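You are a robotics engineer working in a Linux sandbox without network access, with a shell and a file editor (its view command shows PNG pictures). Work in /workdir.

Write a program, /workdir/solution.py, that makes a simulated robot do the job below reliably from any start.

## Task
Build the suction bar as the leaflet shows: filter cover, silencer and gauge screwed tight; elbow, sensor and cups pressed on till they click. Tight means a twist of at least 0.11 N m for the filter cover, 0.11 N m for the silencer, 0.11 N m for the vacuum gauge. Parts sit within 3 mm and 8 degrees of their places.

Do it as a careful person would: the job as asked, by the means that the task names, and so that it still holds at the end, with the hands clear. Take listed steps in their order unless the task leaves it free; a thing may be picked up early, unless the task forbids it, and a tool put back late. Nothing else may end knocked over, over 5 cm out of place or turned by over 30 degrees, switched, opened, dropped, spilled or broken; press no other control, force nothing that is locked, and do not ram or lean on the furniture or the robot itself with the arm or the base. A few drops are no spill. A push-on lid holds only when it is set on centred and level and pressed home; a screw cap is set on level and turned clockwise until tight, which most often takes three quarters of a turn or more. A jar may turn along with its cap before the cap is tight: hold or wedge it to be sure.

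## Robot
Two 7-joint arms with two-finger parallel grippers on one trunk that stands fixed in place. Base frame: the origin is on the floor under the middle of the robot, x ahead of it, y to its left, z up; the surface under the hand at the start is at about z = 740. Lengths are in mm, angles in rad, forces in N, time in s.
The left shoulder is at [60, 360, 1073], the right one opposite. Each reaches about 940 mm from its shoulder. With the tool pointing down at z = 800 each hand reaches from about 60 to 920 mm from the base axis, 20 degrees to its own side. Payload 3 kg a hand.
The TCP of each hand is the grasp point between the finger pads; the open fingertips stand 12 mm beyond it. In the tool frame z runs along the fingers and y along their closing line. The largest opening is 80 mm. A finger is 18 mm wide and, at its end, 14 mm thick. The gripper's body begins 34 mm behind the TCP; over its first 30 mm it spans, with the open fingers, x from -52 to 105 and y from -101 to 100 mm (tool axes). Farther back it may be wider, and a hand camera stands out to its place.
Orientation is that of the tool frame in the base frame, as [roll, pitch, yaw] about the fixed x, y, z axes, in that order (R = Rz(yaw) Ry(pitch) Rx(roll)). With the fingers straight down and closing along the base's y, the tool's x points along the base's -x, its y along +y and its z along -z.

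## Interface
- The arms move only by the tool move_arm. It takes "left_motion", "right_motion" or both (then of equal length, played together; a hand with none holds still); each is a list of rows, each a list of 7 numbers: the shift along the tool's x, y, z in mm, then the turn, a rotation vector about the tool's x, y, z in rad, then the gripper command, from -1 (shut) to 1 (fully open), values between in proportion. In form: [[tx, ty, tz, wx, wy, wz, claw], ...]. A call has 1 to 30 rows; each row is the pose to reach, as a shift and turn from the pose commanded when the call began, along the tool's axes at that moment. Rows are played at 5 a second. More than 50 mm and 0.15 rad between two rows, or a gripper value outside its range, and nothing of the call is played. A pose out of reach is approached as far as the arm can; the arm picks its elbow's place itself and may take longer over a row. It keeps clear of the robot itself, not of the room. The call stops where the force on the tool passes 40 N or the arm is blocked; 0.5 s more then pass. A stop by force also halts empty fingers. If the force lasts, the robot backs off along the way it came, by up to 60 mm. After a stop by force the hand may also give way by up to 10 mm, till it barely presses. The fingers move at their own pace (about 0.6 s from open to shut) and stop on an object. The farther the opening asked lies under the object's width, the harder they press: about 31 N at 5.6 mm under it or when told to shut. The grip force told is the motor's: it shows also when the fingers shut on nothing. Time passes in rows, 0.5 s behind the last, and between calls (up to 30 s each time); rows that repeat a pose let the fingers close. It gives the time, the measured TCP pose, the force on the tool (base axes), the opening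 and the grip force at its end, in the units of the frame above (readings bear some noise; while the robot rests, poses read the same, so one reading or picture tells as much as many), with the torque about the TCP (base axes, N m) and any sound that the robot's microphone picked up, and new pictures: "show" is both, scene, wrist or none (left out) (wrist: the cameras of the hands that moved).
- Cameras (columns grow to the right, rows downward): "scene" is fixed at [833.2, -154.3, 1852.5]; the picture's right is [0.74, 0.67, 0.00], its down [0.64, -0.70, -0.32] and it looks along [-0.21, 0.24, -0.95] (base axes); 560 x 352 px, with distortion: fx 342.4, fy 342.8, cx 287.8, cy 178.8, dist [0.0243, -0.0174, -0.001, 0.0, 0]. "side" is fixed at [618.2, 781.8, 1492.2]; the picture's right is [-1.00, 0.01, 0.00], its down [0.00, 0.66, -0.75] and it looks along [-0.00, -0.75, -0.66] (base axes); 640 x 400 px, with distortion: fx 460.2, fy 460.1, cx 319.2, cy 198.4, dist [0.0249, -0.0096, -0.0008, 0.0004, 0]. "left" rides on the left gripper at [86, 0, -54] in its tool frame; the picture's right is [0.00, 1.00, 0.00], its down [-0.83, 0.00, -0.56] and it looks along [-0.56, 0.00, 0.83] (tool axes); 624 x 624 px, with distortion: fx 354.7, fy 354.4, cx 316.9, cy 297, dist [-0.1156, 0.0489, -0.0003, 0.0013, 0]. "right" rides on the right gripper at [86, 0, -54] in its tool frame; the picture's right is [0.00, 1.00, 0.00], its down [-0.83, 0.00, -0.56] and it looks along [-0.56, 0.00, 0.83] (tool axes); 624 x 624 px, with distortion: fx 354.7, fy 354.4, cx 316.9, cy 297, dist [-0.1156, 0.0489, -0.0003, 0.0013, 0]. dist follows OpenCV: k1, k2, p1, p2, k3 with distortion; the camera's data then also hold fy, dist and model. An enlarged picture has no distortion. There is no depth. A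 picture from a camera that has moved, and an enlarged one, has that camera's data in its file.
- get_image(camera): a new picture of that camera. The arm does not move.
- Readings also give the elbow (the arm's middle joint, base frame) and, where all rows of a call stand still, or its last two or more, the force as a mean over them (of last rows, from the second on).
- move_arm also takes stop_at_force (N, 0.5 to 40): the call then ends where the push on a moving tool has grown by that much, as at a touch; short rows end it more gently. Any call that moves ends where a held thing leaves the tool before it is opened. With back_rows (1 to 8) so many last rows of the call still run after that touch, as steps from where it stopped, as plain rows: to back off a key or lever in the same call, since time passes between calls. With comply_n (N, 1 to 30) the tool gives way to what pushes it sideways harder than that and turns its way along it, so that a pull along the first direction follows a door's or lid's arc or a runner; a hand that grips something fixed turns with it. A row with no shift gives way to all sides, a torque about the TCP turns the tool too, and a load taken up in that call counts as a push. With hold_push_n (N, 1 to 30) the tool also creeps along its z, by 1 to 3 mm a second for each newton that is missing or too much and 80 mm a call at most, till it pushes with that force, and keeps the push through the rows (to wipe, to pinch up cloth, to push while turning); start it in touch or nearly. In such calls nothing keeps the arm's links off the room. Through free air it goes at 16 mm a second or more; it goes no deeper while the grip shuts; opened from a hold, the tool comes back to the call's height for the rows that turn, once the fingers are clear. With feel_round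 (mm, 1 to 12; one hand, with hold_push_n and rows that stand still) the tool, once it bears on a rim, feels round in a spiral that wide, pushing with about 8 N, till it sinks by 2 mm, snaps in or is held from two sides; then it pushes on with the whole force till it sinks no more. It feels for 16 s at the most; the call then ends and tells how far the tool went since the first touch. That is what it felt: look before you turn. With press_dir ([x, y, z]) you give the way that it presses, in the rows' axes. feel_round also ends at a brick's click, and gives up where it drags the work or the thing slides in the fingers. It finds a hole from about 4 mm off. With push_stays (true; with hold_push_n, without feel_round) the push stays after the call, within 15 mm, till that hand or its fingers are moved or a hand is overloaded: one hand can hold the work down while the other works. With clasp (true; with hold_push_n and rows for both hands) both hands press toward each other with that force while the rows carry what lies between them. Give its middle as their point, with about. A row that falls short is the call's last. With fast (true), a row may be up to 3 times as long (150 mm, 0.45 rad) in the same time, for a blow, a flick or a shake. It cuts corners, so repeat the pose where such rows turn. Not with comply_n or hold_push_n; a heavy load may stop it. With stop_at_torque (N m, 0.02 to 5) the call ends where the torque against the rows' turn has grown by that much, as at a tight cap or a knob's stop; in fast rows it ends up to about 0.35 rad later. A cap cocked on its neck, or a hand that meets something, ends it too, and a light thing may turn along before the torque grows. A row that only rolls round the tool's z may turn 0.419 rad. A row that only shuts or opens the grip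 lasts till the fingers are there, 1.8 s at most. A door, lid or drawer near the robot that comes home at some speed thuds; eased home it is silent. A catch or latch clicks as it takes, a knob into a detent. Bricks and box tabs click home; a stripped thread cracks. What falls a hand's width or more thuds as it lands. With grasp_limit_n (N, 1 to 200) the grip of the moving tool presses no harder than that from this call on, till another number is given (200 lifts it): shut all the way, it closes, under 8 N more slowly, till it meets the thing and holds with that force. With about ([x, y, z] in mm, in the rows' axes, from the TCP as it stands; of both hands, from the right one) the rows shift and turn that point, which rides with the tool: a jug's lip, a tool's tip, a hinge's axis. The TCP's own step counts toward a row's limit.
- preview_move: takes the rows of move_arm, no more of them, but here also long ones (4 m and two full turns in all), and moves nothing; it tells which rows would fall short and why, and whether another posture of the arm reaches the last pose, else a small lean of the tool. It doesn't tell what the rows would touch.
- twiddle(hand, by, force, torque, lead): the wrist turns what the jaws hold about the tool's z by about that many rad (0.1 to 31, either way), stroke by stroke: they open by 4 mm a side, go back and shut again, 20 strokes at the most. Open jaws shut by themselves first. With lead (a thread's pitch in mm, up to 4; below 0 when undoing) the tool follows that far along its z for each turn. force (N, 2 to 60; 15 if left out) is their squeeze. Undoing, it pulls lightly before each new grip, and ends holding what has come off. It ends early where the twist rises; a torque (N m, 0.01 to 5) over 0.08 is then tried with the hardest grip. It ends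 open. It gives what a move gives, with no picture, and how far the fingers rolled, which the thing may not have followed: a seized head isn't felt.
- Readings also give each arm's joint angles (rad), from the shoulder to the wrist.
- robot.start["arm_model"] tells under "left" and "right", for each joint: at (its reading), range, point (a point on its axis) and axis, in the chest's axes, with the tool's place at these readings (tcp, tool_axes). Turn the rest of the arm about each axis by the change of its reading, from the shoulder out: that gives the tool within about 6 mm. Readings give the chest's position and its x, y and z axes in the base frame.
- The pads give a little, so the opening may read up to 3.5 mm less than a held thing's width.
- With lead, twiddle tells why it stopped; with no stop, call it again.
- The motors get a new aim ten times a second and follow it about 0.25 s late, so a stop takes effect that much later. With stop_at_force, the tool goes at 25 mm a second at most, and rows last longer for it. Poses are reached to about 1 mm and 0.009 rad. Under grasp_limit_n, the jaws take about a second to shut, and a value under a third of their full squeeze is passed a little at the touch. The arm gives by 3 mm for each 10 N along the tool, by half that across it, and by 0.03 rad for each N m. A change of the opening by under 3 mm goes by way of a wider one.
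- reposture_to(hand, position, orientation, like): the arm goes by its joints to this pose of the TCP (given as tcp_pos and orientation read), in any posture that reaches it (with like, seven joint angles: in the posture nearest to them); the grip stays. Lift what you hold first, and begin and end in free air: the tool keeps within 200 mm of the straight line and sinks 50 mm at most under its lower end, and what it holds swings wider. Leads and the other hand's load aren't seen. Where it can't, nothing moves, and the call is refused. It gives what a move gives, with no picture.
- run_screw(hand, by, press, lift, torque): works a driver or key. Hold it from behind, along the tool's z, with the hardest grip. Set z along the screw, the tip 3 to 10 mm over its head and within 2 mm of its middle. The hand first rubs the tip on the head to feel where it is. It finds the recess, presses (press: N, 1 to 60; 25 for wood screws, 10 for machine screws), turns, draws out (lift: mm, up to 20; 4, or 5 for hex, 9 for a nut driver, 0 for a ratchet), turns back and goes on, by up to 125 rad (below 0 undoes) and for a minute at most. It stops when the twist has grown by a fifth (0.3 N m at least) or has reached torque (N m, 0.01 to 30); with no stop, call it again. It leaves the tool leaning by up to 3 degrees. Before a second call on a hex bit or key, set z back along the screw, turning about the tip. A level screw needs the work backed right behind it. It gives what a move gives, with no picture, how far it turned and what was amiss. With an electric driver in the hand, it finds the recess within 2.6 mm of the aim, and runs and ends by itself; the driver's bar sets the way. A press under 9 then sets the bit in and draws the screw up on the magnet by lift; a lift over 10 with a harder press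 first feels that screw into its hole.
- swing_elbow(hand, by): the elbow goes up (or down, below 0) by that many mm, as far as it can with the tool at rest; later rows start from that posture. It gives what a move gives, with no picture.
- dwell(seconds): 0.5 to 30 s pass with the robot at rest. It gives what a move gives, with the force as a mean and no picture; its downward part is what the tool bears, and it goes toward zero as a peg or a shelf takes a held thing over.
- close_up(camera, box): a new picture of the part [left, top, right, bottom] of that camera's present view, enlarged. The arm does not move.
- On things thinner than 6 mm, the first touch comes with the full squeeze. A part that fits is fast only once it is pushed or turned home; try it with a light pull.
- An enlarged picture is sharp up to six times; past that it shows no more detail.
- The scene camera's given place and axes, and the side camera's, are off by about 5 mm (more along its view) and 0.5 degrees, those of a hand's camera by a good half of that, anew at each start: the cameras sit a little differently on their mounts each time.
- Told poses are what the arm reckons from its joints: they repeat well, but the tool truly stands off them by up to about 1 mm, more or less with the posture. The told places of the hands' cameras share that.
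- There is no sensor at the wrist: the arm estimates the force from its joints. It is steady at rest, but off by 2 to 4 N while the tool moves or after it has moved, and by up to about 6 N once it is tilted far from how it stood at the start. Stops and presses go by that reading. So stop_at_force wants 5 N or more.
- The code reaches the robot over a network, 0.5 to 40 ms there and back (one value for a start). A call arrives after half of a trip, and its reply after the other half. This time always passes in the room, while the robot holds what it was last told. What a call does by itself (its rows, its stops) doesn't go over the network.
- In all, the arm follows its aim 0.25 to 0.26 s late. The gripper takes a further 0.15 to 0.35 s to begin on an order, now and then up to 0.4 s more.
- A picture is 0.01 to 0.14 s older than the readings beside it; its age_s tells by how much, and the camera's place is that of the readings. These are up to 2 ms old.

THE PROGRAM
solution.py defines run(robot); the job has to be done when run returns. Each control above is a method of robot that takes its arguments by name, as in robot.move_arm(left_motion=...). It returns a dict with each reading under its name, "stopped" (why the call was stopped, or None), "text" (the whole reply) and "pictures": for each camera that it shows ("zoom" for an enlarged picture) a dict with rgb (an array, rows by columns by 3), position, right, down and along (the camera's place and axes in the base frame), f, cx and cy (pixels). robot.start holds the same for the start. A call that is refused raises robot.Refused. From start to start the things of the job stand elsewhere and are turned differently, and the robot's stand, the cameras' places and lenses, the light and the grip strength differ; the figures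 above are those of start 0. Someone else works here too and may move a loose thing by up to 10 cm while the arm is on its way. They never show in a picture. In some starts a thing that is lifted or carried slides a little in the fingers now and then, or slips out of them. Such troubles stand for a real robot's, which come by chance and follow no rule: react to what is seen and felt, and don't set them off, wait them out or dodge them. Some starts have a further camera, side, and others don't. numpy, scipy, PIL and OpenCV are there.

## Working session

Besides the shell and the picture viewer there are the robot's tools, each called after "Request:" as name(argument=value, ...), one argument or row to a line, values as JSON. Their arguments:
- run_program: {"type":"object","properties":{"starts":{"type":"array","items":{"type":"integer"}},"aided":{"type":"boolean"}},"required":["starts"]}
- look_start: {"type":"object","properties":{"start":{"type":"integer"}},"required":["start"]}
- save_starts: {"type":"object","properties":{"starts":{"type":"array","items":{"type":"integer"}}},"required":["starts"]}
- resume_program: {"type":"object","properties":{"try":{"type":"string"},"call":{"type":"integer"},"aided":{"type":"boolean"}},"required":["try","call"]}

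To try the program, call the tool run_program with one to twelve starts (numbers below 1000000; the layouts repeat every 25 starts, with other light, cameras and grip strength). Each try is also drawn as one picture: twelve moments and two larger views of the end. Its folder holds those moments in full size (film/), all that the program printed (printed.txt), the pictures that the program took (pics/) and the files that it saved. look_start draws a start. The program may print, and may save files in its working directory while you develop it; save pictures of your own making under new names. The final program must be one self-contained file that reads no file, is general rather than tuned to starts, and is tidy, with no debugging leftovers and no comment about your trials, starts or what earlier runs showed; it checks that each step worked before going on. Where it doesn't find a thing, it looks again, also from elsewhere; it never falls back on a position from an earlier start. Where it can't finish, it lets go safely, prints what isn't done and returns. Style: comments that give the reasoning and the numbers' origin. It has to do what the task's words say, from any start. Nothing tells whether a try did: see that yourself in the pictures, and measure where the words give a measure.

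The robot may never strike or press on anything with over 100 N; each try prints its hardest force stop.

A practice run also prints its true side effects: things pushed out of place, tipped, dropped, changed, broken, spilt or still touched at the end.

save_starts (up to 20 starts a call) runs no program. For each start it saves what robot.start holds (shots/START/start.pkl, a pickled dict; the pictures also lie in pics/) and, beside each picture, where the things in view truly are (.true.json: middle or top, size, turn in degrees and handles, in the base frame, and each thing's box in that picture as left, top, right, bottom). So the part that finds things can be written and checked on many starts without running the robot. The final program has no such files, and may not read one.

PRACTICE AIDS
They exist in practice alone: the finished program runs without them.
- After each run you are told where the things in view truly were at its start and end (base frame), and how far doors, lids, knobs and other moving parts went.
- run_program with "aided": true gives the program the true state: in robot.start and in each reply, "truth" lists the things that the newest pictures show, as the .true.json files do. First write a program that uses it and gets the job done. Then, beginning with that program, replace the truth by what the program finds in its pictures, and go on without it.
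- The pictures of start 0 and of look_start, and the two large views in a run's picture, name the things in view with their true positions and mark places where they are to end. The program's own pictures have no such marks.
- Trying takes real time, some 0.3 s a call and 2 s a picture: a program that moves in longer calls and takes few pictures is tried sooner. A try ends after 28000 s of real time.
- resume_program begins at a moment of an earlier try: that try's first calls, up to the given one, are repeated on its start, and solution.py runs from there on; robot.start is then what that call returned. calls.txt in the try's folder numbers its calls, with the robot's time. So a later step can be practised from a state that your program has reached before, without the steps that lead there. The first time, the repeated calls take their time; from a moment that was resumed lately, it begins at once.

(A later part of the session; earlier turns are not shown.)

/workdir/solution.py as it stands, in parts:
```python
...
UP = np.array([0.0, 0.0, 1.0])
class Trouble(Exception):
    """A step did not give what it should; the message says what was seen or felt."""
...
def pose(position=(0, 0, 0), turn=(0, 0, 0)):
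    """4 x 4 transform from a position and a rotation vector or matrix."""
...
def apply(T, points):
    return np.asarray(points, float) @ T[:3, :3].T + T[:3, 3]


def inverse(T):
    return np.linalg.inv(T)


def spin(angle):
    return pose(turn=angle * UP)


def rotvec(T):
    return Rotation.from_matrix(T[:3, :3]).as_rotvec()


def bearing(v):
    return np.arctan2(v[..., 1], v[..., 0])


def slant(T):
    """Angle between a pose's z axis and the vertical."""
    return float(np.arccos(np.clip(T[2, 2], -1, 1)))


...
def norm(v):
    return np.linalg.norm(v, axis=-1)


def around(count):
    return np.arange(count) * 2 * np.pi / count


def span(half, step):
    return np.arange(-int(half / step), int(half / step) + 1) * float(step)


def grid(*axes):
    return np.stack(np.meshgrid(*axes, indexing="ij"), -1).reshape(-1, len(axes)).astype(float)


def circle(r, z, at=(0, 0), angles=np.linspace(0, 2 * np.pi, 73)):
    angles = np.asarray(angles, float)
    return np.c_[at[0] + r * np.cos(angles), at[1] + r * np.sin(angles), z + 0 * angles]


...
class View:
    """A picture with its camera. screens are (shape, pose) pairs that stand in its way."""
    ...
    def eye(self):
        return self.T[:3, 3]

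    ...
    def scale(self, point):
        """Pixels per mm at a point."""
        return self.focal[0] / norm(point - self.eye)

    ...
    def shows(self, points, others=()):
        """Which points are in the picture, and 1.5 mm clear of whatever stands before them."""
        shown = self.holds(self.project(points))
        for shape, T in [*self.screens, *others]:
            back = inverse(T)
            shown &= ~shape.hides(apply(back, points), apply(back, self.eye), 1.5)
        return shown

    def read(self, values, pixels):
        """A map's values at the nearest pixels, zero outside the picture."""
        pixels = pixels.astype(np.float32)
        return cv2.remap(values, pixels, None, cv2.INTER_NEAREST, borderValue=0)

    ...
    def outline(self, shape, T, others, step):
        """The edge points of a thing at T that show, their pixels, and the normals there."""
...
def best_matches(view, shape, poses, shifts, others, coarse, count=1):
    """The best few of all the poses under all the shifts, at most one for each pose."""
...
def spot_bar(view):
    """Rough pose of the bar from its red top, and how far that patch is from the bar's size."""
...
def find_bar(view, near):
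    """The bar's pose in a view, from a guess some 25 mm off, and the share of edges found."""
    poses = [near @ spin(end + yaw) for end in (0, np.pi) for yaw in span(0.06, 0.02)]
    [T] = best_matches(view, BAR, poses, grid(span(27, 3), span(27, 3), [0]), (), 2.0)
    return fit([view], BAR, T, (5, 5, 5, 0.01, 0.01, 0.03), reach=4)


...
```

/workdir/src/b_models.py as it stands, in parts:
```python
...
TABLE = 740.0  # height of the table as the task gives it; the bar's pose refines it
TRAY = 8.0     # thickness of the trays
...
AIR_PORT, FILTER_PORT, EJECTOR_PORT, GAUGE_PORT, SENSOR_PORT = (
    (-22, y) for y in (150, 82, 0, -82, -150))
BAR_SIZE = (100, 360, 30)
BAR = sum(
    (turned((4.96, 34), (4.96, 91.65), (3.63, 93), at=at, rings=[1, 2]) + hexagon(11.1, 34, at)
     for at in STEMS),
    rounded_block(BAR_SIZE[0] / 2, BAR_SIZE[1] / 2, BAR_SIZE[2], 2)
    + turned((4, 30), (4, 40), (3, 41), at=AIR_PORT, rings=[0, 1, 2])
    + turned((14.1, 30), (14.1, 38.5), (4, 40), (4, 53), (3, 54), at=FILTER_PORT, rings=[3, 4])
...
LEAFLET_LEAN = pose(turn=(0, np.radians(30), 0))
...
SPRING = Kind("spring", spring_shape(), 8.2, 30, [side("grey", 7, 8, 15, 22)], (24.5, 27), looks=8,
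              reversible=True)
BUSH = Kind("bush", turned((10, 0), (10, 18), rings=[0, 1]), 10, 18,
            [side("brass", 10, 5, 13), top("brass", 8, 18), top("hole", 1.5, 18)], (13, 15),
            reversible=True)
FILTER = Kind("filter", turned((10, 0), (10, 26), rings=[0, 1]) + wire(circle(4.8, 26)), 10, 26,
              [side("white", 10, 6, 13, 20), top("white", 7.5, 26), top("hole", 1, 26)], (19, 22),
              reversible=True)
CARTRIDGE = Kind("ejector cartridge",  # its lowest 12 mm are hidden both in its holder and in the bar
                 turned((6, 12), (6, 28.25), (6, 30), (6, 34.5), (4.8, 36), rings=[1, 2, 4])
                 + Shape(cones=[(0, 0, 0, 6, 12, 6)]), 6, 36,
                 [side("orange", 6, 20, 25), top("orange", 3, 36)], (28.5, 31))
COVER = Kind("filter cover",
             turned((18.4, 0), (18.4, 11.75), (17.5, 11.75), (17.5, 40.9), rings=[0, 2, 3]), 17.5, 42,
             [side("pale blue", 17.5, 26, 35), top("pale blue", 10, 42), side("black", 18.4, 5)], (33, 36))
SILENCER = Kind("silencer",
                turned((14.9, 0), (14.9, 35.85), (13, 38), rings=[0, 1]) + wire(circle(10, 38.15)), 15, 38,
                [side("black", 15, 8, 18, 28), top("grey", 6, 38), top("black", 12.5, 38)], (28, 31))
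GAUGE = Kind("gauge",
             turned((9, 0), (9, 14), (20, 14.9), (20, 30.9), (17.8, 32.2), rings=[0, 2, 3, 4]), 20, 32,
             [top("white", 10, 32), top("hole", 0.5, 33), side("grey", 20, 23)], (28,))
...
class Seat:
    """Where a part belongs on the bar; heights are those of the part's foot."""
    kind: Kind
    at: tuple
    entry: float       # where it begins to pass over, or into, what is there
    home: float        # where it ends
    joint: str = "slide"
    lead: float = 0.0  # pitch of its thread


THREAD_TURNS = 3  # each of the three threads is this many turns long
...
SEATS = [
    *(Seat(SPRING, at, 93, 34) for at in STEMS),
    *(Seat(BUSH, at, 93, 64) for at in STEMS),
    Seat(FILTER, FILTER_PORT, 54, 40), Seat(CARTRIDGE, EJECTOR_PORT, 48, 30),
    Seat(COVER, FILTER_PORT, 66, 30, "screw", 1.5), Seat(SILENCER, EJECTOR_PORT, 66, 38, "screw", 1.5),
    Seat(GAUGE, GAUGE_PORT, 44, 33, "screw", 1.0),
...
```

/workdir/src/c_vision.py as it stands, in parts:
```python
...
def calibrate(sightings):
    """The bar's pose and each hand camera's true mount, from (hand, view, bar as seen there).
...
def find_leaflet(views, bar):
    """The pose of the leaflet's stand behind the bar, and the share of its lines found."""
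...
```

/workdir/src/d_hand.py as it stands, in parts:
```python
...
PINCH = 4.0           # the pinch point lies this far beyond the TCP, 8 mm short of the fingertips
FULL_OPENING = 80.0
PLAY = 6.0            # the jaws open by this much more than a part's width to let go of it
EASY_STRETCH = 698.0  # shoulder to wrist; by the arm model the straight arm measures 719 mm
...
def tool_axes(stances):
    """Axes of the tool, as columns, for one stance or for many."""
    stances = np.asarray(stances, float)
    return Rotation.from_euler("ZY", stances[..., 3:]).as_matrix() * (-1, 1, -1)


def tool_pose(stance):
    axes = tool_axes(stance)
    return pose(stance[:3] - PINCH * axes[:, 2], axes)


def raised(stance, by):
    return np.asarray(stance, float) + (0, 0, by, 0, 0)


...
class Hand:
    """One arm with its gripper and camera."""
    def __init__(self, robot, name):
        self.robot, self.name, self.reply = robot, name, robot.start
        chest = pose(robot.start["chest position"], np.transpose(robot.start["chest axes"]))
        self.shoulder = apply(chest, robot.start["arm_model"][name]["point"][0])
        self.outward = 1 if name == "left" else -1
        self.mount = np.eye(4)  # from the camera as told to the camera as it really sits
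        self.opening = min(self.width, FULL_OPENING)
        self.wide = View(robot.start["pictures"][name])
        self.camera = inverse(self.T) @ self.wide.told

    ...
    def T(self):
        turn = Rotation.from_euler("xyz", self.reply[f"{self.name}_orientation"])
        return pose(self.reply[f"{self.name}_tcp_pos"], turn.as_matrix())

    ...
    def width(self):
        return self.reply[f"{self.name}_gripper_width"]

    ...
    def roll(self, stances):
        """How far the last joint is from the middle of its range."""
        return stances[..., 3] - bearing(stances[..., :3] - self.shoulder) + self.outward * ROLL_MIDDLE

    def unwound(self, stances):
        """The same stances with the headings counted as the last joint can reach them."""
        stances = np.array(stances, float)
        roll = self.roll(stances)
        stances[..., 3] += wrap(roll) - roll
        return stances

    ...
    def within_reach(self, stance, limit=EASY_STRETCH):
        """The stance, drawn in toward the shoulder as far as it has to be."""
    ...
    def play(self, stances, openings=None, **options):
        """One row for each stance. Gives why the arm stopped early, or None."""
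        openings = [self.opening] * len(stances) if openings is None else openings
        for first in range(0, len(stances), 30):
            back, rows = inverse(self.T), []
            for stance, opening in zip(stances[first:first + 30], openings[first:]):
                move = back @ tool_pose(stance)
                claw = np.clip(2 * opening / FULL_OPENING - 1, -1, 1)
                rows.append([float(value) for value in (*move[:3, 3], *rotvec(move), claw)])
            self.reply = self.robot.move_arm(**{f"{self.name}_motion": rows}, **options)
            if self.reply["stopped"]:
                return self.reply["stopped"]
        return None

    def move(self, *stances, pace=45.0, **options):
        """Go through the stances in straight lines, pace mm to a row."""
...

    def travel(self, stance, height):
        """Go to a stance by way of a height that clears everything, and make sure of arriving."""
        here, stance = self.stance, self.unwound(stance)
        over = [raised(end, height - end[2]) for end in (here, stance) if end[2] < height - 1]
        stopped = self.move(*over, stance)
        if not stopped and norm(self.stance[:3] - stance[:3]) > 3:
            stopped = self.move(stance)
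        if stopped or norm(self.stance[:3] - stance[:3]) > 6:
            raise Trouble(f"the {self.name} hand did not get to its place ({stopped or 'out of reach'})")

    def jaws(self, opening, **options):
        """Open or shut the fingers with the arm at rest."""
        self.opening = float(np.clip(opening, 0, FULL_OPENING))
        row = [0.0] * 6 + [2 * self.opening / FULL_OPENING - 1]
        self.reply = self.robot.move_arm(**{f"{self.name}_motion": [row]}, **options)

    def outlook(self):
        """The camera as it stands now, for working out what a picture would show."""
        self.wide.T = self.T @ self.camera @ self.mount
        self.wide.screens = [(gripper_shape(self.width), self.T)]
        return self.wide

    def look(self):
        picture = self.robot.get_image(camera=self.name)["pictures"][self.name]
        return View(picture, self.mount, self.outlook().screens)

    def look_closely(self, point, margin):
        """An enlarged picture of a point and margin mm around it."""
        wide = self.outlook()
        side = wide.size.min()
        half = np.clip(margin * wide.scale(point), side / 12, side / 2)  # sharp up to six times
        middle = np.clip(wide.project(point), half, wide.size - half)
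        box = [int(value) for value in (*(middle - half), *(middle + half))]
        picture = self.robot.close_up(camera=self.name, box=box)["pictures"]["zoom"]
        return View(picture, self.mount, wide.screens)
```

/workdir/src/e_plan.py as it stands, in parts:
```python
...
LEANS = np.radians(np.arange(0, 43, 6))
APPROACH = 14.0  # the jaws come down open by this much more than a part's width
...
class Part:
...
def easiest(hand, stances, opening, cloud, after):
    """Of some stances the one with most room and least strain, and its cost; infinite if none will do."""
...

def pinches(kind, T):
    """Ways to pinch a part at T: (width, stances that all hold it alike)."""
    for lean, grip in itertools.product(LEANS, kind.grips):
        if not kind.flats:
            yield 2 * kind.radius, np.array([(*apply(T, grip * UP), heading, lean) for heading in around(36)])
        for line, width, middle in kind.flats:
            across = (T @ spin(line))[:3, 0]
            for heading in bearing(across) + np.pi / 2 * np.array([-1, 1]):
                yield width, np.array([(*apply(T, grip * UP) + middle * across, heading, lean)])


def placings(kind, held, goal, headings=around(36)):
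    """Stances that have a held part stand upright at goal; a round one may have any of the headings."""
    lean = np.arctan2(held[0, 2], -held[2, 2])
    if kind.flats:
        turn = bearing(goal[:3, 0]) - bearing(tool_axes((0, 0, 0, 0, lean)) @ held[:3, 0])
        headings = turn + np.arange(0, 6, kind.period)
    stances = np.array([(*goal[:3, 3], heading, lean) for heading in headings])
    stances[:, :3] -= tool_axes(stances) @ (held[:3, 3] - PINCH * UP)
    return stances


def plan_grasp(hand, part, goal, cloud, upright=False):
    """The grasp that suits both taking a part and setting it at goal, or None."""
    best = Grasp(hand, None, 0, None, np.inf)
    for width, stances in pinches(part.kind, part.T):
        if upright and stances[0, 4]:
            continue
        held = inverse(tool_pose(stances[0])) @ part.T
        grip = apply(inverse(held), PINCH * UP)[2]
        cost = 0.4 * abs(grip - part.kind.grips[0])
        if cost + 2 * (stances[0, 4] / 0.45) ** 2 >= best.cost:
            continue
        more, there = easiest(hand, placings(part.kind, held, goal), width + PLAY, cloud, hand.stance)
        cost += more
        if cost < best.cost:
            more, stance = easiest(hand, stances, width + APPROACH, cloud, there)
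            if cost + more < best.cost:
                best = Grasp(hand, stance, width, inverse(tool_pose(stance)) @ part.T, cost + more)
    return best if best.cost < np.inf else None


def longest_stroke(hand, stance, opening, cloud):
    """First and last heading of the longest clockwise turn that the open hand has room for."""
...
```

```bash
cd /workdir && python - <<'EOF'
s=open('src/e_plan.py').read()
old=s[s.index('def pinches'):s.index('def placings')]
new='''def pinches(kind, T):
    """Ways to pinch a part at T: (how much worse than the best, width, stances that all hold it alike)."""
    for lean, grip in itertools.product(LEANS, kind.grips):
        point, cost = apply(T, grip * UP), 0.4 * abs(grip - kind.grips[0])
        if not kind.flats:
            yield cost, 2 * kind.radius, np.array([(*point, heading, lean) for heading in around(36)])
        for rank, (line, width, middle) in enumerate(kind.flats):
            across = (T @ spin(line))[:3, 0]
            for heading in bearing(across) + np.pi / 2 * np.array([-1, 1]):
                yield cost + 3 * rank, width, np.array([(*point + middle * across, heading, lean)])


'''
s=s.replace(old,new)
s=s.replace('''    for width, stances in pinches(part.kind, part.T):
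        if upright and stances[0, 4]:
            continue
        held = inverse(tool_pose(stances[0])) @ part.T
        grip = apply(inverse(held), PINCH * UP)[2]
        cost = 0.4 * abs(grip - part.kind.grips[0])
        if cost + 2 * (stances[0, 4] / 0.45) ** 2 >= best.cost:
            continue
''','''    for cost, width, stances in pinches(part.kind, part.T):
        if upright and stances[0, 4]:
            continue
        held = inverse(tool_pose(stances[0])) @ part.T
''')
open('src/e_plan.py','w').write(s)
s=open('src/b_models.py').read()
s=s.replace('''    lead: float = 0.0  # pitch of its thread
''','''    lead: float = 0.0  # pitch of its thread
    drop: float = 0.0  # how far it is left to slide down by itself, which gives the hand room
''').replace("Seat(SPRING, at, 93, 34)","Seat(SPRING, at, 93, 34, drop=12)").replace("Seat(BUSH, at, 93, 64)","Seat(BUSH, at, 93, 64, drop=2)").replace("Seat(FILTER, FILTER_PORT, 54, 40), Seat(CARTRIDGE, EJECTOR_PORT, 48, 30)","Seat(FILTER, FILTER_PORT, 54, 40, drop=1), Seat(CARTRIDGE, EJECTOR_PORT, 48, 30, drop=1)")
open('src/b_models.py','w').write(s)
EOF
cat > src/f_job.py <<'EOF'
# ------------------------------------------------------------------- the job

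FOUND = 0.4    # merit from which a match is taken for a part; stray edges give up to about 0.3
HOVER = 10.0   # a held part waits this far over its seat while both are measured
TOUCH = 10.0   # N; well over the 2 to 4 N by which the force reading drifts in a move
ATTEMPTS = 8


class Job:
    """What is known of the bench, and the steps of the work."""

    def __init__(self, robot):
        self.robot = robot
        self.hands = [Hand(robot, "right"), Hand(robot, "left")]
        self.bar = None
        self.scenery = np.zeros((0, 3))
        self.loose = []   # parts that wait on the bench
        self.fitted = {}  # seat: the part on it

    # -- what is where

    def things(self, but=None):
        parts = [part for part in (*self.loose, *self.fitted.values()) if part is not but]
        return [(BAR, self.bar)] + [(part.kind.shape, part.T) for part in parts]

    def cloud(self, but=None):
        return np.vstack([self.scenery] + [apply(T, shape.cloud(5)) for shape, T in self.things(but)])

    def screens(self, point, but=None):
        """The things that may stand in the way of a look at a point."""
        return [(shape, T) for shape, T in self.things(but)
                if norm(T[:2, 3] - point[:2]) < (260 if shape is BAR else 75)]

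    @property
    def table(self):
        return TABLE if self.bar is None else self.bar[2, 3]

    def missing(self, kind):
        return (sum(seat.kind is kind and seat not in self.fitted for seat in SEATS)
                - sum(part.kind is kind for part in self.loose))

    # -- moving about

    def go(self, hand, stance, hanging=12):
        """Bring a hand to a stance, the other one out of its way; hanging mm stand out below the pinch."""
        for other in self.hands:
            if other is not hand:
                self.park(other)
        hand.travel(stance, self.skyline + hanging + 12)

    @property
    def skyline(self):
        return self.table + max([93] + [seat.home + seat.kind.height for seat in self.fitted])

    def park(self, hand):
        """Out to its own side, well over the bench."""
        stance = np.array([*hand.shoulder[:2] + (500, 120 * hand.outward), TABLE + 240, 0, 0])
        if norm(stance[:3] - hand.stance[:3]) > 30:
            stance[3] = hand.roll(hand.stance) - hand.roll(stance)
            hand.travel(stance, self.skyline + 50)

    def gaze(self, hand, point, distance, turn=0.0, lean=0.0):
        """Hold the camera at about distance from a point, which it sees past the fingers."""
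        stance = np.array([*point, bearing(point - hand.shoulder) - hand.outward * turn, lean])
        sight = np.array([-0.35, 0, 0.94])  # in the tool's axes, the middle of the picture's free part
        stance[:3] -= tool_axes(stance) @ (hand.camera[:3, 3] + distance * sight - PINCH * UP)
        stance[2] = max(stance[2], self.skyline + 25)
        self.go(hand, hand.within_reach(stance, EASY_STRETCH - 8))

    # -- looking

    def survey(self):
        """Find the bar, set both cameras right by it, and find the leaflet and the parts."""
        shots, guesses = [], [spot_bar(View(picture)) for picture in self.robot.start["pictures"].values()]
        for hand in self.hands:
            for aside in (310, 80):
                self.go(hand, (640, aside * hand.outward, TABLE + 230, 0, 0))
                shots.append((hand, hand.look()))
                guesses.append(spot_bar(shots[-1][1]))
            miss, near = min(guesses, key=lambda pair: pair[0])
            if miss > 150:
                raise Trouble("the bar is nowhere to be seen")
            for turn, lean in ((1.6, 0.0), (3.1, 0.4)):
                self.gaze(hand, near[:3, 3] + (-30, 40 * hand.outward, BAR_SIZE[2]), 230, turn, lean)
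                shots.append((hand, hand.look()))
                guesses.append(spot_bar(shots[-1][1]))
        guesses = sorted(guesses, key=lambda pair: pair[0])[:3]
        near, _ = max((find_bar(shots[-3][1], T) for _, T in guesses if T is not None), key=lambda pair: pair[1])
        sightings = [(hand, view, *find_bar(view, near)) for hand, view in shots]
        sightings = [sighting[:3] for sighting in sightings if sighting[3] > 0.55]
        if len({hand for hand, _, _ in sightings}) < 2:
            raise Trouble("the bar does not look as it should")
        self.bar, mounts = calibrate(sightings)
        for hand, view in shots:
            hand.mount = mounts[hand]
            view.T = view.told @ hand.mount
        T, quality = find_leaflet([shots[1][1], shots[5][1]], self.bar)
        if quality > 0.4:
            self.scenery = apply(T @ LEAFLET_LEAN, grid([0], span(210, 10), np.arange(3, 305, 10)))
        for number in (1, 5, 0, 4, 2, 6, 3, 7):
            self.take_stock(shots[number][1], [kind for kind in KINDS if kind is not SPRING],
                            shots[number][1].eye + (150 * (number % 4 < 2), 0, 0), 280)

    def rests(self, kind, levels):
        return [pose((self.table + level) * UP, turn * UP)
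                for level in levels for turn in np.arange(kind.looks) * kind.period / kind.looks]

    def take_stock(self, view, kinds, centre, radius, levels=(TRAY,)):
        """Note those parts in a view that are still missing."""
        for kind in kinds:
            if self.missing(kind):
                for merit, T in spot_parts(view, kind, self.rests(kind, levels), centre, radius, [(BAR, self.bar)]):
                    known = [norm(kind.middle(T) - part.kind.middle(part.T)) < kind.radius + part.kind.radius - 4
                             for part in (*self.loose, *self.fitted.values())]
                    if merit > FOUND and self.missing(kind) and not any(known):
                        self.loose.append(Part(kind, T))

    def search(self, kind, near):
        """Look for the missing parts of a kind in enlarged pictures, from near outward and from several sides."""
        hand = min(self.hands, key=lambda hand: norm(hand.shoulder - near))
        near = np.array([*near[:2], self.table + 20])
        for distance, turn, lean, radius in ((250, 0, 0, 130), (250, 2.6, 0.4, 130), (340, 0.8, 0, 260)):
            self.gaze(hand, near, distance, turn, lean)
            tiles = grid(span(radius, 130), span(radius, 130), [0])
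            tiles = near + tiles[np.argsort(norm(tiles))]
            for tile in tiles[hand.outlook().shows(tiles)]:
                self.take_stock(hand.look_closely(tile, 105), [kind], tile, 90, (TRAY, 0))
                if not self.missing(kind):
                    return

    def relocate(self, hand, part):
        """Measure a loose part again from close by, as someone may have moved it. Tells if it is still there."""
        kind, middle = part.kind, part.kind.middle(part.T)
        view = hand.look_closely(middle, kind.radius + 30)
        found = spot_parts(view, kind, self.rests(kind, (TRAY, 0)), part.T[:3, 3], 0, self.screens(middle, part))
        if not found or found[0][0] < FOUND:
            return False
        part.T = found[0][1]
        return True

    def measure_held(self, grasp, part):
        """See how the part sits in the fingers, where it may have slid or swung."""
        hand, kind = grasp.hand, part.kind
        T = hand.T @ grasp.held
        view = hand.look_closely(kind.middle(T), max(kind.radius, kind.height / 2) + 17)
        frame = hand.T @ pose(PINCH * UP)
        fits = [fit([view], kind.shape, T, (0.7, 1, 0.7, 0.01, 0.03, 0.1 if kind.flats else 0.02), frame=frame)]
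        poses = [frame @ pose(turn=(0, swing, 0)) @ inverse(frame) @ T for swing in span(0.4, 0.08)]
        shifts = grid(span(8, 1), [0], span(12, 1)) @ frame[:3, :3].T
        for guess in best_matches(view, kind.shape, poses, shifts, (), 0.5, count=3):
            moved, quality = fit([view], kind.shape, guess, (3, 1, 3, 0.01, 0.1, 0.1), frame=frame)
            fits.append((moved, quality - 0.06))
        T, quality = max(fits, key=lambda pair: pair[1])
        if quality > 0.25:
            grasp.held = inverse(hand.T) @ T

    def local_bar(self, grasp, part):
        """The bar as the camera sees it from here, so that the arm's errors are the same for part and seat."""
        others = self.things(part)[1:] + [(part.kind.shape, grasp.hand.T @ grasp.held)]
        frame = pose(grasp.hand.stance[:3])
        T, quality = fit([grasp.hand.look()], BAR, self.bar, (1, 1, 1, 0.002, 0.002, 0.004), others, 2.5, frame)
        return T if quality > 0.4 else self.bar

    # -- handling

    def check_hold(self, grasp, part):
        if abs(grasp.hand.width - grasp.width + 1.5) > 4:
            raise Trouble(f"the {part.kind.name} is not in the fingers, which are {grasp.hand.width:.0f} mm apart")

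    def pick(self, grasp, part, goal, upright):
        hand = grasp.hand
        hand.opening = FULL_OPENING
        self.go(hand, raised(grasp.stance, 50))
        if not self.relocate(hand, part):
            self.loose.remove(part)
            raise Trouble(f"the {part.kind.name} is no longer where it was")
        grasp = plan_grasp(hand, part, goal, self.cloud(part), upright)
        if grasp is None:
            raise Trouble(f"the {hand.name} hand cannot take the {part.kind.name}")
        hand.opening = grasp.width + APPROACH
        if norm(grasp.stance[3:] - hand.stance[3:]) > 0.25:
            self.go(hand, raised(grasp.stance, 50))
        over = raised(grasp.stance, part.T[2, 3] + part.kind.height + 16 - grasp.stance[2])
        if hand.move(over, pace=10) or hand.move(grasp.stance, stop_at_force=TOUCH):
            raise Trouble(f"the hand touched something on its way down to the {part.kind.name}")
        hand.jaws(0)
        self.check_hold(grasp, part)
        # The pads have drawn the part to the middle between them.
        held = inverse(hand.T) @ part.T
        grasp.held = pose((0, grasp.held[1, 3] - held[1, 3], 0)) @ held
        self.loose.remove(part)
        hand.move(raised(hand.stance, 25), pace=13)
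        self.check_hold(grasp, part)
        return grasp

    def let_go(self, grasp, rise=40):
        hand = grasp.hand
        hand.jaws(grasp.width + PLAY, grasp_limit_n=200)
        hand.move(raised(hand.stance, rise), pace=15)

    def set_on(self, grasp, part, seat):
        """Bring a held part over its seat, line it up by sight and lower it. Gives the stance that has it home."""
        hand, kind, cloud = grasp.hand, part.kind, self.cloud(part)
        home = pose((*seat.at, seat.home))
        _, stance = easiest(hand, raised(placings(kind, grasp.held, self.bar @ home), seat.drop),
                            grasp.width + PLAY, cloud, hand.stance)
        if seat.joint == "screw":
            stance[3], _ = longest_stroke(hand, stance, grasp.width + PLAY, cloud)
        way = seat.entry - seat.home
        self.go(hand, raised(stance, way + HOVER), hanging=stance[2] - self.table - seat.home)
        for attempt in range(4):
            self.check_hold(grasp, part)
            bar = self.local_bar(grasp, part)
            self.measure_held(grasp, part)
            stances = hand.unwound(placings(kind, grasp.held, bar @ home, stance[3:4]))
            stance = stances[np.abs(stances[:, 3] - stance[3]).argmin()]
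            hand.move(raised(stance, way + 5))
            end = {"slide": seat.drop, "screw": THREAD_TURNS * seat.lead - 1.5, "click": -5}[seat.joint]
            hand.move(raised(stance, end), stop_at_force=TOUCH + 4)
            self.check_hold(grasp, part)
            short = hand.stance[2] - stance[2]
            if seat.joint == "click" and "snap" not in hand.heard and short < way - 3:
                hand.move(raised(stance, -10), pace=2, stop_at_force=25)
            if {"slide": short < way - 8, "screw": short < end + 3.5, "click": "snap" in hand.heard}[seat.joint]:
                return stance
            hand.move(raised(stance, way + HOVER), pace=10)
        raise Trouble(f"the {kind.name} does not go onto its seat")

    def screw(self, grasp, part, seat, home):
        """Turn a part clockwise, stroke by stroke, till it is tight."""
        hand = grasp.hand
        first, last = longest_stroke(hand, home, grasp.width + PLAY, self.cloud(part))
        whole, turned, stops = 2 * np.pi * THREAD_TURNS, 0.0, 0
        axis = (tool_pose(home) @ grasp.held)[:2, 3]

        def on_thread(heading, turned):
            return np.array([*axis, home[2] + seat.lead * max(0, whole - turned) / (2 * np.pi), heading, 0])

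        hand.jaws(0, grasp_limit_n=15)
        while turned < whole + 8:
            start = hand.stance[3]
            if start - last < 0.5:
                hand.jaws(grasp.width + PLAY)
                back = np.linspace(start, first, int((first - start) / 0.4) + 2)[1:]
                if hand.roll_to(on_thread(first, turned)):
                    raise Trouble("the open hand touched something as it turned back")
                hand.jaws(0)
                self.check_hold(grasp, part)
                start = hand.stance[3]
            # Fast while the thread is sure to run free, then slowly up to the shoulder.
            free = whole - 1.5 - turned
            end = max(last, start - free) if free > 0.5 else last
            stopped = hand.roll_to(raised(on_thread(end, turned + start - end), -0.7),
                                   pace=0.4 if free > 0.5 else 0.1, stop_at_torque=0.25)
            turned += start - hand.stance[3]
            stops = stops + 1 if stopped else 0
            if stops >= 2 and start - hand.stance[3] < 0.4:
                return
        raise Trouble(f"the {part.kind.name} does not get tight")

    def check_seated(self, hand, part, seat):
        """Look at the part on its seat."""
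        kind, home = part.kind, self.bar @ pose((*seat.at, seat.home))
        view, others = hand.look_closely(kind.middle(home), kind.radius + 30), self.screens(home[:3, 3])
        turns = [0] if kind.flats else around(kind.looks)
        guesses = best_matches(view, kind.shape, [home @ spin(turn) for turn in turns],
                               grid([0], [0], [0]), others, 0.8, count=3)
        fits = [fit([view], kind.shape, T, (0.7, 0.7, 2, 0.02, 0.02, 0.2), others) for T in guesses]
        part.T, quality = max(fits, key=lambda pair: pair[1])

    def free_spots(self):
        """Places on the strip tray that parts have left."""
        return [pose((*self.left_from[kind][:2], self.table + TRAY)) for kind in (SILENCER, GAUGE, COVER)]

    def hand_over(self, part, goal):
        """Set a part down where a hand can take it that also reaches its goal."""
        cloud, plans = self.cloud(part), []
        for spot, giver, taker in itertools.product(self.free_spots(), self.hands, self.hands):
            give = plan_grasp(giver, part, spot, cloud)
            take = give and plan_grasp(taker, Part(part.kind, spot), goal, cloud)
            if take:
                plans.append((give.cost + take.cost, give, spot))
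        if not plans:
            raise Trouble(f"no hand can bring the {part.kind.name} to its seat")
        _, grasp, spot = min(plans, key=lambda plan: plan[0])
        grasp, hand = self.pick(grasp, part, spot, False), grasp.hand
        _, stance = easiest(hand, placings(part.kind, grasp.held, spot), grasp.width + PLAY, cloud, hand.stance)
        self.go(hand, raised(stance, 15), hanging=part.kind.height)
        self.measure_held(grasp, part)
        [stance] = placings(part.kind, grasp.held, spot, stance[3:4])
        hand.move(raised(stance, -0.5), stop_at_force=TOUCH)
        self.let_go(grasp)
        self.loose.append(Part(part.kind, spot))

    def attempt(self, seat):
        kind, upright = seat.kind, seat.joint == "screw"
        goal = self.bar @ pose((*seat.at, seat.home + seat.drop))
        if self.missing(kind):
            bushes = [part.T[:3, 3] for part in self.loose if part.kind is BUSH]
            self.search(kind, self.left_from.get(kind, np.mean(bushes, 0) if bushes else self.bar[:3, 3]))
        parts = sorted((part for part in self.loose if part.kind is kind), key=lambda part: part.T[0, 3])
        if not parts:
            raise Trouble(f"no {kind.name} is to be seen")
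        plans = [(plan_grasp(hand, part, goal, self.cloud(part), upright), part) for part in parts for hand in self.hands]
        plans = [plan for plan in plans if plan[0]]
        if not plans:
            self.left_from[kind] = parts[0].T[:3, 3]
            return self.hand_over(parts[0], goal)
        grasp, part = min(plans, key=lambda plan: plan[0].cost + plan[1].T[0, 3] / 100)
        self.left_from[kind] = part.T[:3, 3]
        grasp = self.pick(grasp, part, goal, upright)
        home = self.set_on(grasp, part, seat)
        if seat.joint == "screw":
            self.screw(grasp, part, seat, home)
        self.let_go(grasp)
        self.check_seated(grasp.hand, part, seat)
        self.fitted[seat] = part

    def build(self):
        self.left_from = {}
        self.survey()
        for seat in SEATS:
            for _ in range(3):
                try:
                    self.attempt(seat)
                except Trouble as trouble:
                    print(f"{seat.kind.name}: {trouble}")
                    for hand in self.hands:
                        if hand.stance[2] < self.skyline + 100:
                            hand.jaws(max(hand.width + PLAY, hand.opening), grasp_limit_n=200)
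                            hand.move(raised(hand.stance, 30))
                            hand.opening = FULL_OPENING
                    if "to be seen" in str(trouble):
                        return
                if seat in self.fitted:
                    break
        for hand in self.hands:
            self.park(hand)


def run(robot):
    job = Job(robot)
    job.build()
EOF
python - <<'EOF'
s=open('/workdir/src/b_models.py').read()
s=s.rstrip('\n')+'\nKINDS = list(dict.fromkeys(seat.kind for seat in SEATS))\n'
open('/workdir/src/b_models.py','w').write(s)
s=open('/workdir/src/d_hand.py').read()
s=s.replace('''    def travel(self''','''    def roll_to(self, stance, pace=0.4, **options):
        """Go to an upright stance by rolling about the tool's axis alone, which allows longer rows."""
        turn = self.stance[3] - stance[3]
        end = np.r_[(inverse(self.T) @ tool_pose(stance))[:3, 3], 0, 0, turn]
        count = min(30, int(abs(turn) / pace) + 1)
        claw = 2 * self.opening / FULL_OPENING - 1
        rows = [[float(value) for value in (*end * (i + 1) / count, claw)] for i in range(count)]
        self.reply = self.robot.move_arm(**{f"{self.name}_motion": rows}, **options)
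        return self.reply["stopped"]

    def travel(self''')
open('/workdir/src/d_hand.py','w').write(s)
EOF
cat > tmp/dev.py <<'EOF'


# ======================= development tail =======================
import pickle, time, sys, traceback, functools
np.set_printoptions(precision=1, suppress=True, linewidth=200)
_LOG = open('log.txt', 'w', buffering=1)
_S = dict(n=0, t=0.0, truth={}, k=0, view=None, fit=[], rec=[])
def _log(*a): print(f"[{_S['n']:3d} {_S['t']:6.1f}]", *a, file=_LOG)
class _Robot:
    def __init__(s, r): s._r = r; s.start = r.start; s.Refused = r.Refused; s._truth(r.start)
    def _truth(s, rep):
        tr = rep.get('truth')
        if not tr: return
        _S['rawtruth'] = tr
    def __getattr__(s, name):
        f = getattr(s._r, name)
        def call(**kw):
            _S['n'] += 1
            rep = f(**kw); _S['t'] = rep.get('clock', _S['t']); s._truth(rep)
            if name == 'move_arm':
                h = 'left' if 'left_motion' in kw else 'right'
                o = {k: v for k, v in kw.items() if 'motion' not in k}
                _log('     mv', h[0], len(kw[h + '_motion']), np.array(rep[h + '_tcp_pos']), 'yaw %.2f' % rep[h + '_orientation'][2], 'F', np.array(rep[h + '_contact_force']), 'Mz', rep[h + '_moment'][2], 'w', rep[h + '_gripper_width'], rep[h + '_gripper_force'], o or '', 'STOP ' + rep['stopped'][:110] if rep['stopped'] else '', 'HEARD ' + str(rep['heard']) if rep.get('heard') else '')
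            elif name not in ('get_image', 'close_up'): _log('    ', name, kw, rep['text'][:300].replace('\n', ' '))
            else: _S['pic'] = list(rep['pictures'].values())[0]
            return rep
        return call
def _overlay(view, items, text):
    im = np.clip(view.image, 0, 255).astype(np.uint8)[..., ::-1].copy()
    for k, (shape, T, others) in enumerate(items):
        _, px, _ = view.outline(shape, T, others, max(0.7, 7 / view.scale(T[:3, 3])))
        for p in px: cv2.circle(im, tuple(int(round(x * 8)) for x in p), 9, [(0, 255, 0), (255, 0, 255)][k % 2], -1, cv2.LINE_AA, 3)
    cv2.putText(im, text, (3, 615), 0, 0.9, (0, 255, 255), 2)
    cv2.imwrite(f"o{_S['n']:03d}_{text.split()[0]}_{text.split()[1]}.jpg", im)
def _d(A, B):
    return np.r_[B[:3, 3] - A[:3, 3], np.degrees(rotvec(B @ inverse(A)))]
_fit = fit
def fit(views, shape, T, spread, others=(), *a, **k):
    R, q = _fit(views, shape, T, spread, others, *a, **k); _S['fit'].append((views[0], shape, T, R, q, others)); _S['fit'] = _S['fit'][-40:]; return R, q
_spot = spot_parts
def spot_parts(view, kind, *a, **k):
    t = time.process_time(); F = _spot(view, kind, *a, **k); _S['view'] = view; _S['found'] = F
    _log('   spot', kind.name, '%.1fs' % (time.process_time() - t), *['%.2f %s s%.0f' % (m, T[:3, 3], np.degrees(slant(T))) for m, T in F[:5] if m > .2]); return F
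def _short(k): return k.name.split()[-1]
def _keep(tag, **kw): _S['rec'].append(dict(tag=tag, n=_S['n'], pic=_S.get('pic'), truth=_S.get('rawtruth'), **kw))
def _wrap(name):
    def deco(g):
        f = getattr(Job, name, None)
        if f: setattr(Job, name, lambda self, *a, **k: g(f, self, *a, **k))
    return deco
@_wrap('survey')
def _(f, job):
    f(job); _log('BAR', job.bar[:3, 3], rotvec(job.bar)[2].round(4), 'scenery', len(job.scenery), *[f'{_short(p.kind)}{p.T[:3,3]}' for p in job.loose])
@_wrap('attempt')
def _(f, job, seat):
    _log('== SEAT', SEATS.index(seat), seat.kind.name)
    _keep('state', seat=SEATS.index(seat), bar=job.bar, mounts=[h.mount for h in job.hands], scenery=job.scenery, loose=[(p.kind.name, p.T) for p in job.loose], fitted=[(SEATS.index(s), p.T) for s, p in job.fitted.items()])
    try: return f(job, seat)
    except Trouble as e: _log('TROUBLE', e); raise
@_wrap('relocate')
def _(f, job, hand, part):
    T = part.T; r = f(job, hand, part); m = _S['found'][0][0] if _S['found'] else 0
    _log('  RELOC', _short(part.kind), r, '%.2f' % m, part.T[:3, 3], _d(T, part.T))
    _overlay(_S['view'], [(part.kind.shape, part.T, job.screens(part.T[:3, 3], part))], f'reloc {_short(part.kind)} {m:.2f}')
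    _keep('reloc', kind=part.kind.name, T0=T, T=part.T, mount=hand.mount, hand=hand.T, w=hand.width, bar=job.bar); return r
@_wrap('pick')
def _(f, job, grasp, part, *a, **k):
    _log('  PLAN', grasp.hand.name, 'cost %.1f' % grasp.cost, grasp.stance[:3], np.degrees(grasp.stance[3:]), 'w', grasp.width); return f(job, grasp, part, *a, **k)
@_wrap('measure_held')
def _(f, job, grasp, part):
    H = grasp.held; _S['fit'] = []; r = f(job, grasp, part); h = grasp.hand
    _log('  HELD', _short(part.kind), 'tool d', _d(H, grasp.held), 'q', *['%.2f' % x[4] for x in _S['fit']], 'free', _d(H, inverse(h.T) @ max(_S['fit'][1:], key=lambda x: x[4])[3]))
    _overlay(_S['fit'][0][0], [(part.kind.shape, h.T @ grasp.held, ())], f"held {_short(part.kind)} {_S['fit'][0][4]:.2f}")
    _keep('held', kind=part.kind.name, T0=h.T @ H, T=h.T @ grasp.held, mount=h.mount, hand=h.T, w=h.width, bar=job.bar); return r
@_wrap('local_bar')
def _(f, job, *a):
    r = f(job, *a); v, sh, T, R, q, o = _S['fit'][-1]; p = pose((v.eye[0], v.eye[1], 790))
    _log('  LBAR q %.2f' % q, _d(p, R @ inverse(T) @ p)); _overlay(v, [(BAR, R, o)], f'bar local {q:.2f}'); _S['lbar'] = r; return r
@_wrap('set_on')
def _(f, job, grasp, part, seat):
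    r = f(job, grasp, part, seat); _log('  SET short', grasp.hand.stance[:3] - r[:3], np.degrees(r[3:])); return r
@_wrap('check_seated')
def _(f, job, hand, part, seat):
    _S['fit'] = []
    try: return f(job, hand, part, seat)
    finally:
        v, sh, T, R, q, o = max((x for x in _S['fit'] if x[1] is not BAR), key=lambda x: x[4]); home = job.bar @ pose((*seat.at, seat.home))
        _log('  SEATED', _short(part.kind), 'q %.2f' % q, _d(home, R)); _overlay(v, [(sh, R, o)], f'seated {_short(part.kind)} {q:.2f}')
        _keep('seated', kind=part.kind.name, seat=SEATS.index(seat), T=R, mount=hand.mount, hand=hand.T, w=hand.width, bar=job.bar, lbar=_S.get('lbar'))
_run = run
def run(robot):
    try: _run(_Robot(robot))
    except Exception: _log(traceback.format_exc()); print(traceback.format_exc()[-600:])
    pickle.dump(_S['rec'], open('rec.pkl', 'wb')); _log('END cpu', time.process_time())
EOF
cat > mk.sh <<'EOF'
#!/bin/bash
# mk.sh [tail files]: join the sources into solution.py
cd /workdir
python - "$@" <<'PY'
import sys,glob
s='\n\n\n'.join(open(f).read().strip('\n') for f in sorted(glob.glob('src/[a-z]_*.py')))+'\n'
for f in sys.argv[1:]: s+=open(f).read()
open('solution.py','w').write(s); compile(s,'solution.py','exec'); print(s.count('\n'),'lines')
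PY
EOF
chmod +x mk.sh && ./mk.sh tmp/dev.py
```

```text
1358 lines
```

Request:
run_program(
  starts=[1,13,16,22],
  aided=true,
)

```text
start 1: the program ran to its end; ended at 304 s after 183 calls; force stops 0; side effects: none; picture: runs/011_start1/film.png
truly, at the start (base frame, mm): coil spring middle [748.0, 339.0, 763.0], turned -76.0 degrees; brass bush middle [761.0, 289.0, 757.0], turned -76.0 degrees; coil spring middle [793.0, 350.0, 763.0], turned -76.0 degrees; brass bush middle [806.0, 300.0, 757.0], turned -76.0 degrees; coil spring middle [837.0, 362.0, 763.0], turned -76.0 degrees; brass bush middle [850.0, 311.0, 757.0], turned -76.0 degrees; coil spring middle [882.0, 373.0, 763.0], turned -76.0 degrees; brass bush middle [895.0, 323.0, 757.0], turned -76.0 degrees; white filter middle [652.0, 218.0, 761.0], turned -97.0 degrees; ejector cartridge middle [638.0, 99.0, 766.0], turned -97.0 degrees; suction cup middle [754.0, -227.0, 765.0], turned -77.0 degrees; suction cup middle [842.0, -207.0, 765.0], turned -77.0 degrees; suction cup middle [771.0, -303.0, 765.0], turned -77.0 degrees; suction cup middle [859.0, -283.0, 765.0], turned -77.0 degrees; air elbow middle [660.0, 283.0, 763.0], turned -97.0 degrees; filter cover middle [645.0, 158.0, 769.0], turned -97.0 degrees
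truly, at the end (base frame, mm): coil spring middle [834.0, 185.0, 789.0], turned -76.0 degrees; brass bush middle [834.0, 185.0, 813.0], turned -86.0 degrees; coil spring middle [834.0, 95.0, 789.0], turned -106.0 degrees; brass bush middle [834.0, 95.0, 813.0], turned -106.0 degrees; coil spring middle [834.0, 4.0, 789.0], turned -116.0 degrees; brass bush middle [834.0, 4.0, 813.0], turned -96.0 degrees; coil spring middle [882.0, 373.0, 763.0], turned -76.0 degrees; brass bush middle [888.0, 228.0, 750.0], turned 88.0 degrees; white filter middle [652.0, 218.0, 761.0], turned -97.0 degrees; ejector cartridge middle [638.0, 99.0, 766.0], turned -97.0 degrees; suction cup middle [754.0, -227.0, 765.0], turned -77.0 degrees; suction cup middle [842.0, -207.0, 765.0], turned -77.0 degrees; suction cup middle [771.0, -303.0, 765.0], turned -77.0 degrees; suction cup middle [859.0, -283.0, 765.0], turned -77.0 degrees; air elbow middle [660.0, 283.0, 763.0], turned -97.0 degrees; filter cover middle [645.0, 158.0, 769.0], turned -97.0 degrees
spring: the spring is no longer where it was
spring: the spring is no longer where it was
spring: the spring is no longer where it was
spring: the spring is no longer where it was
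bush: the left hand did not get to its place (stopped in row 14 (left hand): the held thing left the tool; the commanded pose is now the measured one)
bush: no bush is to be seen

start 13: the program ran to its end; ended at 954 s after 264 calls; force stops 0; side effects: none; picture: runs/011_start13/film.png
truly, at the start (base frame, mm): coil spring middle [623.0, 376.0, 763.0], turned -113.0 degrees; brass bush middle [603.0, 328.0, 757.0], turned -113.0 degrees; coil spring middle [665.0, 358.0, 763.0], turned -113.0 degrees; brass bush middle [645.0, 310.0, 757.0], turned -113.0 degrees; coil spring middle [708.0, 340.0, 763.0], turned -113.0 degrees; brass bush middle [688.0, 292.0, 757.0], turned -113.0 degrees; coil spring middle [750.0, 322.0, 763.0], turned -113.0 degrees; brass bush middle [730.0, 274.0, 757.0], turned -113.0 degrees; white filter middle [654.0, 63.0, 761.0], turned -87.0 degrees; ejector cartridge middle [659.0, -57.0, 766.0], turned -87.0 degrees; suction cup middle [791.0, -261.0, 765.0], turned -98.0 degrees; suction cup middle [880.0, -275.0, 765.0], turned -98.0 degrees; suction cup middle [779.0, -339.0, 765.0], turned -98.0 degrees; suction cup middle [868.0, -352.0, 765.0], turned -98.0 degrees; air elbow middle [651.0, 129.0, 763.0], turned -87.0 degrees; filter cover middle [656.0, 3.0, 769.0], turned -87.0 degrees
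truly, at the end (base frame, mm): coil spring middle [834.0, 185.0, 789.0], turned -123.0 degrees; brass bush middle [603.0, 328.0, 757.0], turned -113.0 degrees; coil spring middle [665.0, 358.0, 763.0], turned -113.0 degrees; brass bush middle [645.0, 310.0, 757.0], turned -113.0 degrees; coil spring middle [708.0, 340.0, 763.0], turned -113.0 degrees; brass bush middle [688.0, 292.0, 757.0], turned -113.0 degrees; coil spring middle [833.0, 95.0, 789.0], turned -127.0 degrees; brass bush middle [730.0, 274.0, 757.0], turned -113.0 degrees; white filter middle [654.0, 63.0, 761.0], turned -87.0 degrees; ejector cartridge middle [659.0, -57.0, 766.0], turned -87.0 degrees; suction cup middle [791.0, -261.0, 765.0], turned -98.0 degrees; suction cup middle [880.0, -275.0, 765.0], turned -98.0 degrees; suction cup middle [779.0, -339.0, 765.0], turned -98.0 degrees; suction cup middle [868.0, -352.0, 765.0], turned -98.0 degrees; air elbow middle [651.0, 129.0, 763.0], turned -87.0 degrees; filter cover middle [656.0, 3.0, 769.0], turned -87.0 degrees
spring: the spring is no longer where it was
spring: the spring is no longer where it was
spring: the spring is no longer where it was
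spring: the spring is no longer where it was
spring: the spring is no longer where it was
spring: no spring is to be seen

start 16: the program ran to its end; ended at 653 s after 321 calls; force stops 0; side effects: none; picture: runs/011_start16/film.png
truly, at the start (base frame, mm): coil spring middle [611.0, 371.0, 763.0], turned -87.0 degrees; brass bush middle [614.0, 320.0, 757.0], turned -87.0 degrees; coil spring middle [657.0, 374.0, 763.0], turned -87.0 degrees; brass bush middle [660.0, 322.0, 757.0], turned -87.0 degrees; coil spring middle [703.0, 377.0, 763.0], turned -87.0 degrees; brass bush middle [706.0, 325.0, 757.0], turned -87.0 degrees; coil spring middle [749.0, 379.0, 763.0], turned -87.0 degrees; brass bush middle [752.0, 327.0, 757.0], turned -87.0 degrees; white filter middle [630.0, 171.0, 761.0], turned -76.0 degrees; ejector cartridge middle [659.0, 55.0, 766.0], turned -76.0 degrees; suction cup middle [838.0, -263.0, 765.0], turned -88.0 degrees; suction cup middle [928.0, -260.0, 765.0], turned -88.0 degrees; suction cup middle [841.0, -341.0, 765.0], turned -88.0 degrees; suction cup middle [931.0, -338.0, 765.0], turned -88.0 degrees; air elbow middle [615.0, 235.0, 763.0], turned -76.0 degrees; filter cover middle [645.0, 113.0, 769.0], turned -76.0 degrees
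truly, at the end (base frame, mm): coil spring middle [834.0, 186.0, 789.0], turned -108.0 degrees; brass bush middle [834.0, 186.0, 813.0], turned -97.0 degrees; coil spring middle [835.0, 95.0, 789.0], turned -107.0 degrees; brass bush middle [834.0, 96.0, 813.0], turned -117.0 degrees; coil spring middle [834.0, 5.0, 789.0], turned -116.0 degrees; brass bush middle [834.0, 5.0, 813.0], turned -107.0 degrees; coil spring middle [750.0, 380.0, 763.0], turned -88.0 degrees; brass bush middle [834.0, -86.0, 783.0], turned -114.0 degrees; white filter middle [788.0, 132.0, 793.0], turned -54.0 degrees; ejector cartridge middle [788.0, 50.0, 788.0], turned -76.0 degrees; suction cup middle [838.0, -263.0, 765.0], turned -88.0 degrees; suction cup middle [928.0, -260.0, 765.0], turned -88.0 degrees; suction cup middle [841.0, -341.0, 765.0], turned -88.0 degrees; suction cup middle [931.0, -338.0, 765.0], turned -88.0 degrees; air elbow middle [615.0, 235.0, 763.0], turned -76.0 degrees; filter cover middle [788.0, 132.0, 792.0], turned -177.0 degrees
spring: the spring is no longer where it was
spring: the spring is no longer where it was
spring: the spring is no longer where it was
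spring: the spring is no longer where it was
bush: the hand touched something on its way down to the bush
filter cover: the filter cover does not get tight
filter cover: no filter cover is to be seen

start 22: the program ran to its end; ended at 441 s after 274 calls; force stops 0; side effects: none; picture: runs/011_start22/film.png
truly, at the start (base frame, mm): coil spring middle [723.0, 378.0, 763.0], turned -79.0 degrees; brass bush middle [733.0, 327.0, 757.0], turned -79.0 degrees; coil spring middle [768.0, 387.0, 763.0], turned -79.0 degrees; brass bush middle [778.0, 336.0, 757.0], turned -79.0 degrees; coil spring middle [813.0, 395.0, 763.0], turned -79.0 degrees; brass bush middle [823.0, 344.0, 757.0], turned -79.0 degrees; coil spring middle [859.0, 404.0, 763.0], turned -79.0 degrees; brass bush middle [869.0, 353.0, 757.0], turned -79.0 degrees; white filter middle [692.0, 163.0, 761.0], turned -98.0 degrees; ejector cartridge middle [675.0, 44.0, 766.0], turned -98.0 degrees; suction cup middle [710.0, -282.0, 765.0], turned -53.0 degrees; suction cup middle [782.0, -228.0, 765.0], turned -53.0 degrees; suction cup middle [757.0, -344.0, 765.0], turned -53.0 degrees; suction cup middle [829.0, -290.0, 765.0], turned -53.0 degrees; air elbow middle [701.0, 228.0, 763.0], turned -98.0 degrees; filter cover middle [683.0, 103.0, 769.0], turned -98.0 degrees
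truly, at the end (base frame, mm): coil spring middle [834.0, 186.0, 789.0], turned -89.0 degrees; brass bush middle [834.0, 186.0, 813.0], turned -89.0 degrees; coil spring middle [834.0, 95.0, 789.0], turned -99.0 degrees; brass bush middle [834.0, 95.0, 813.0], turned -109.0 degrees; coil spring middle [834.0, 4.0, 789.0], turned -108.0 degrees; brass bush middle [834.0, 5.0, 813.0], turned -79.0 degrees; coil spring middle [859.0, 404.0, 763.0], turned -79.0 degrees; brass bush middle [834.0, -86.0, 783.0], turned -102.0 degrees; white filter middle [788.0, 132.0, 793.0], turned -118.0 degrees; ejector cartridge middle [788.0, 50.0, 788.0], turned 163.0 degrees; suction cup middle [710.0, -282.0, 765.0], turned -53.0 degrees; suction cup middle [782.0, -228.0, 765.0], turned -53.0 degrees; suction cup middle [757.0, -344.0, 765.0], turned -53.0 degrees; suction cup middle [829.0, -290.0, 765.0], turned -53.0 degrees; air elbow middle [702.0, 229.0, 763.0], turned -98.0 degrees; filter cover middle [788.0, 132.0, 792.0], turned 105.0 degrees
spring: the spring is no longer where it was
spring: the spring is no longer where it was
spring: the spring is no longer where it was
ejector cartridge: the ejector cartridge is no longer where it was
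filter cover: the filter cover does not get tight
filter cover: no filter cover is to be seen
```

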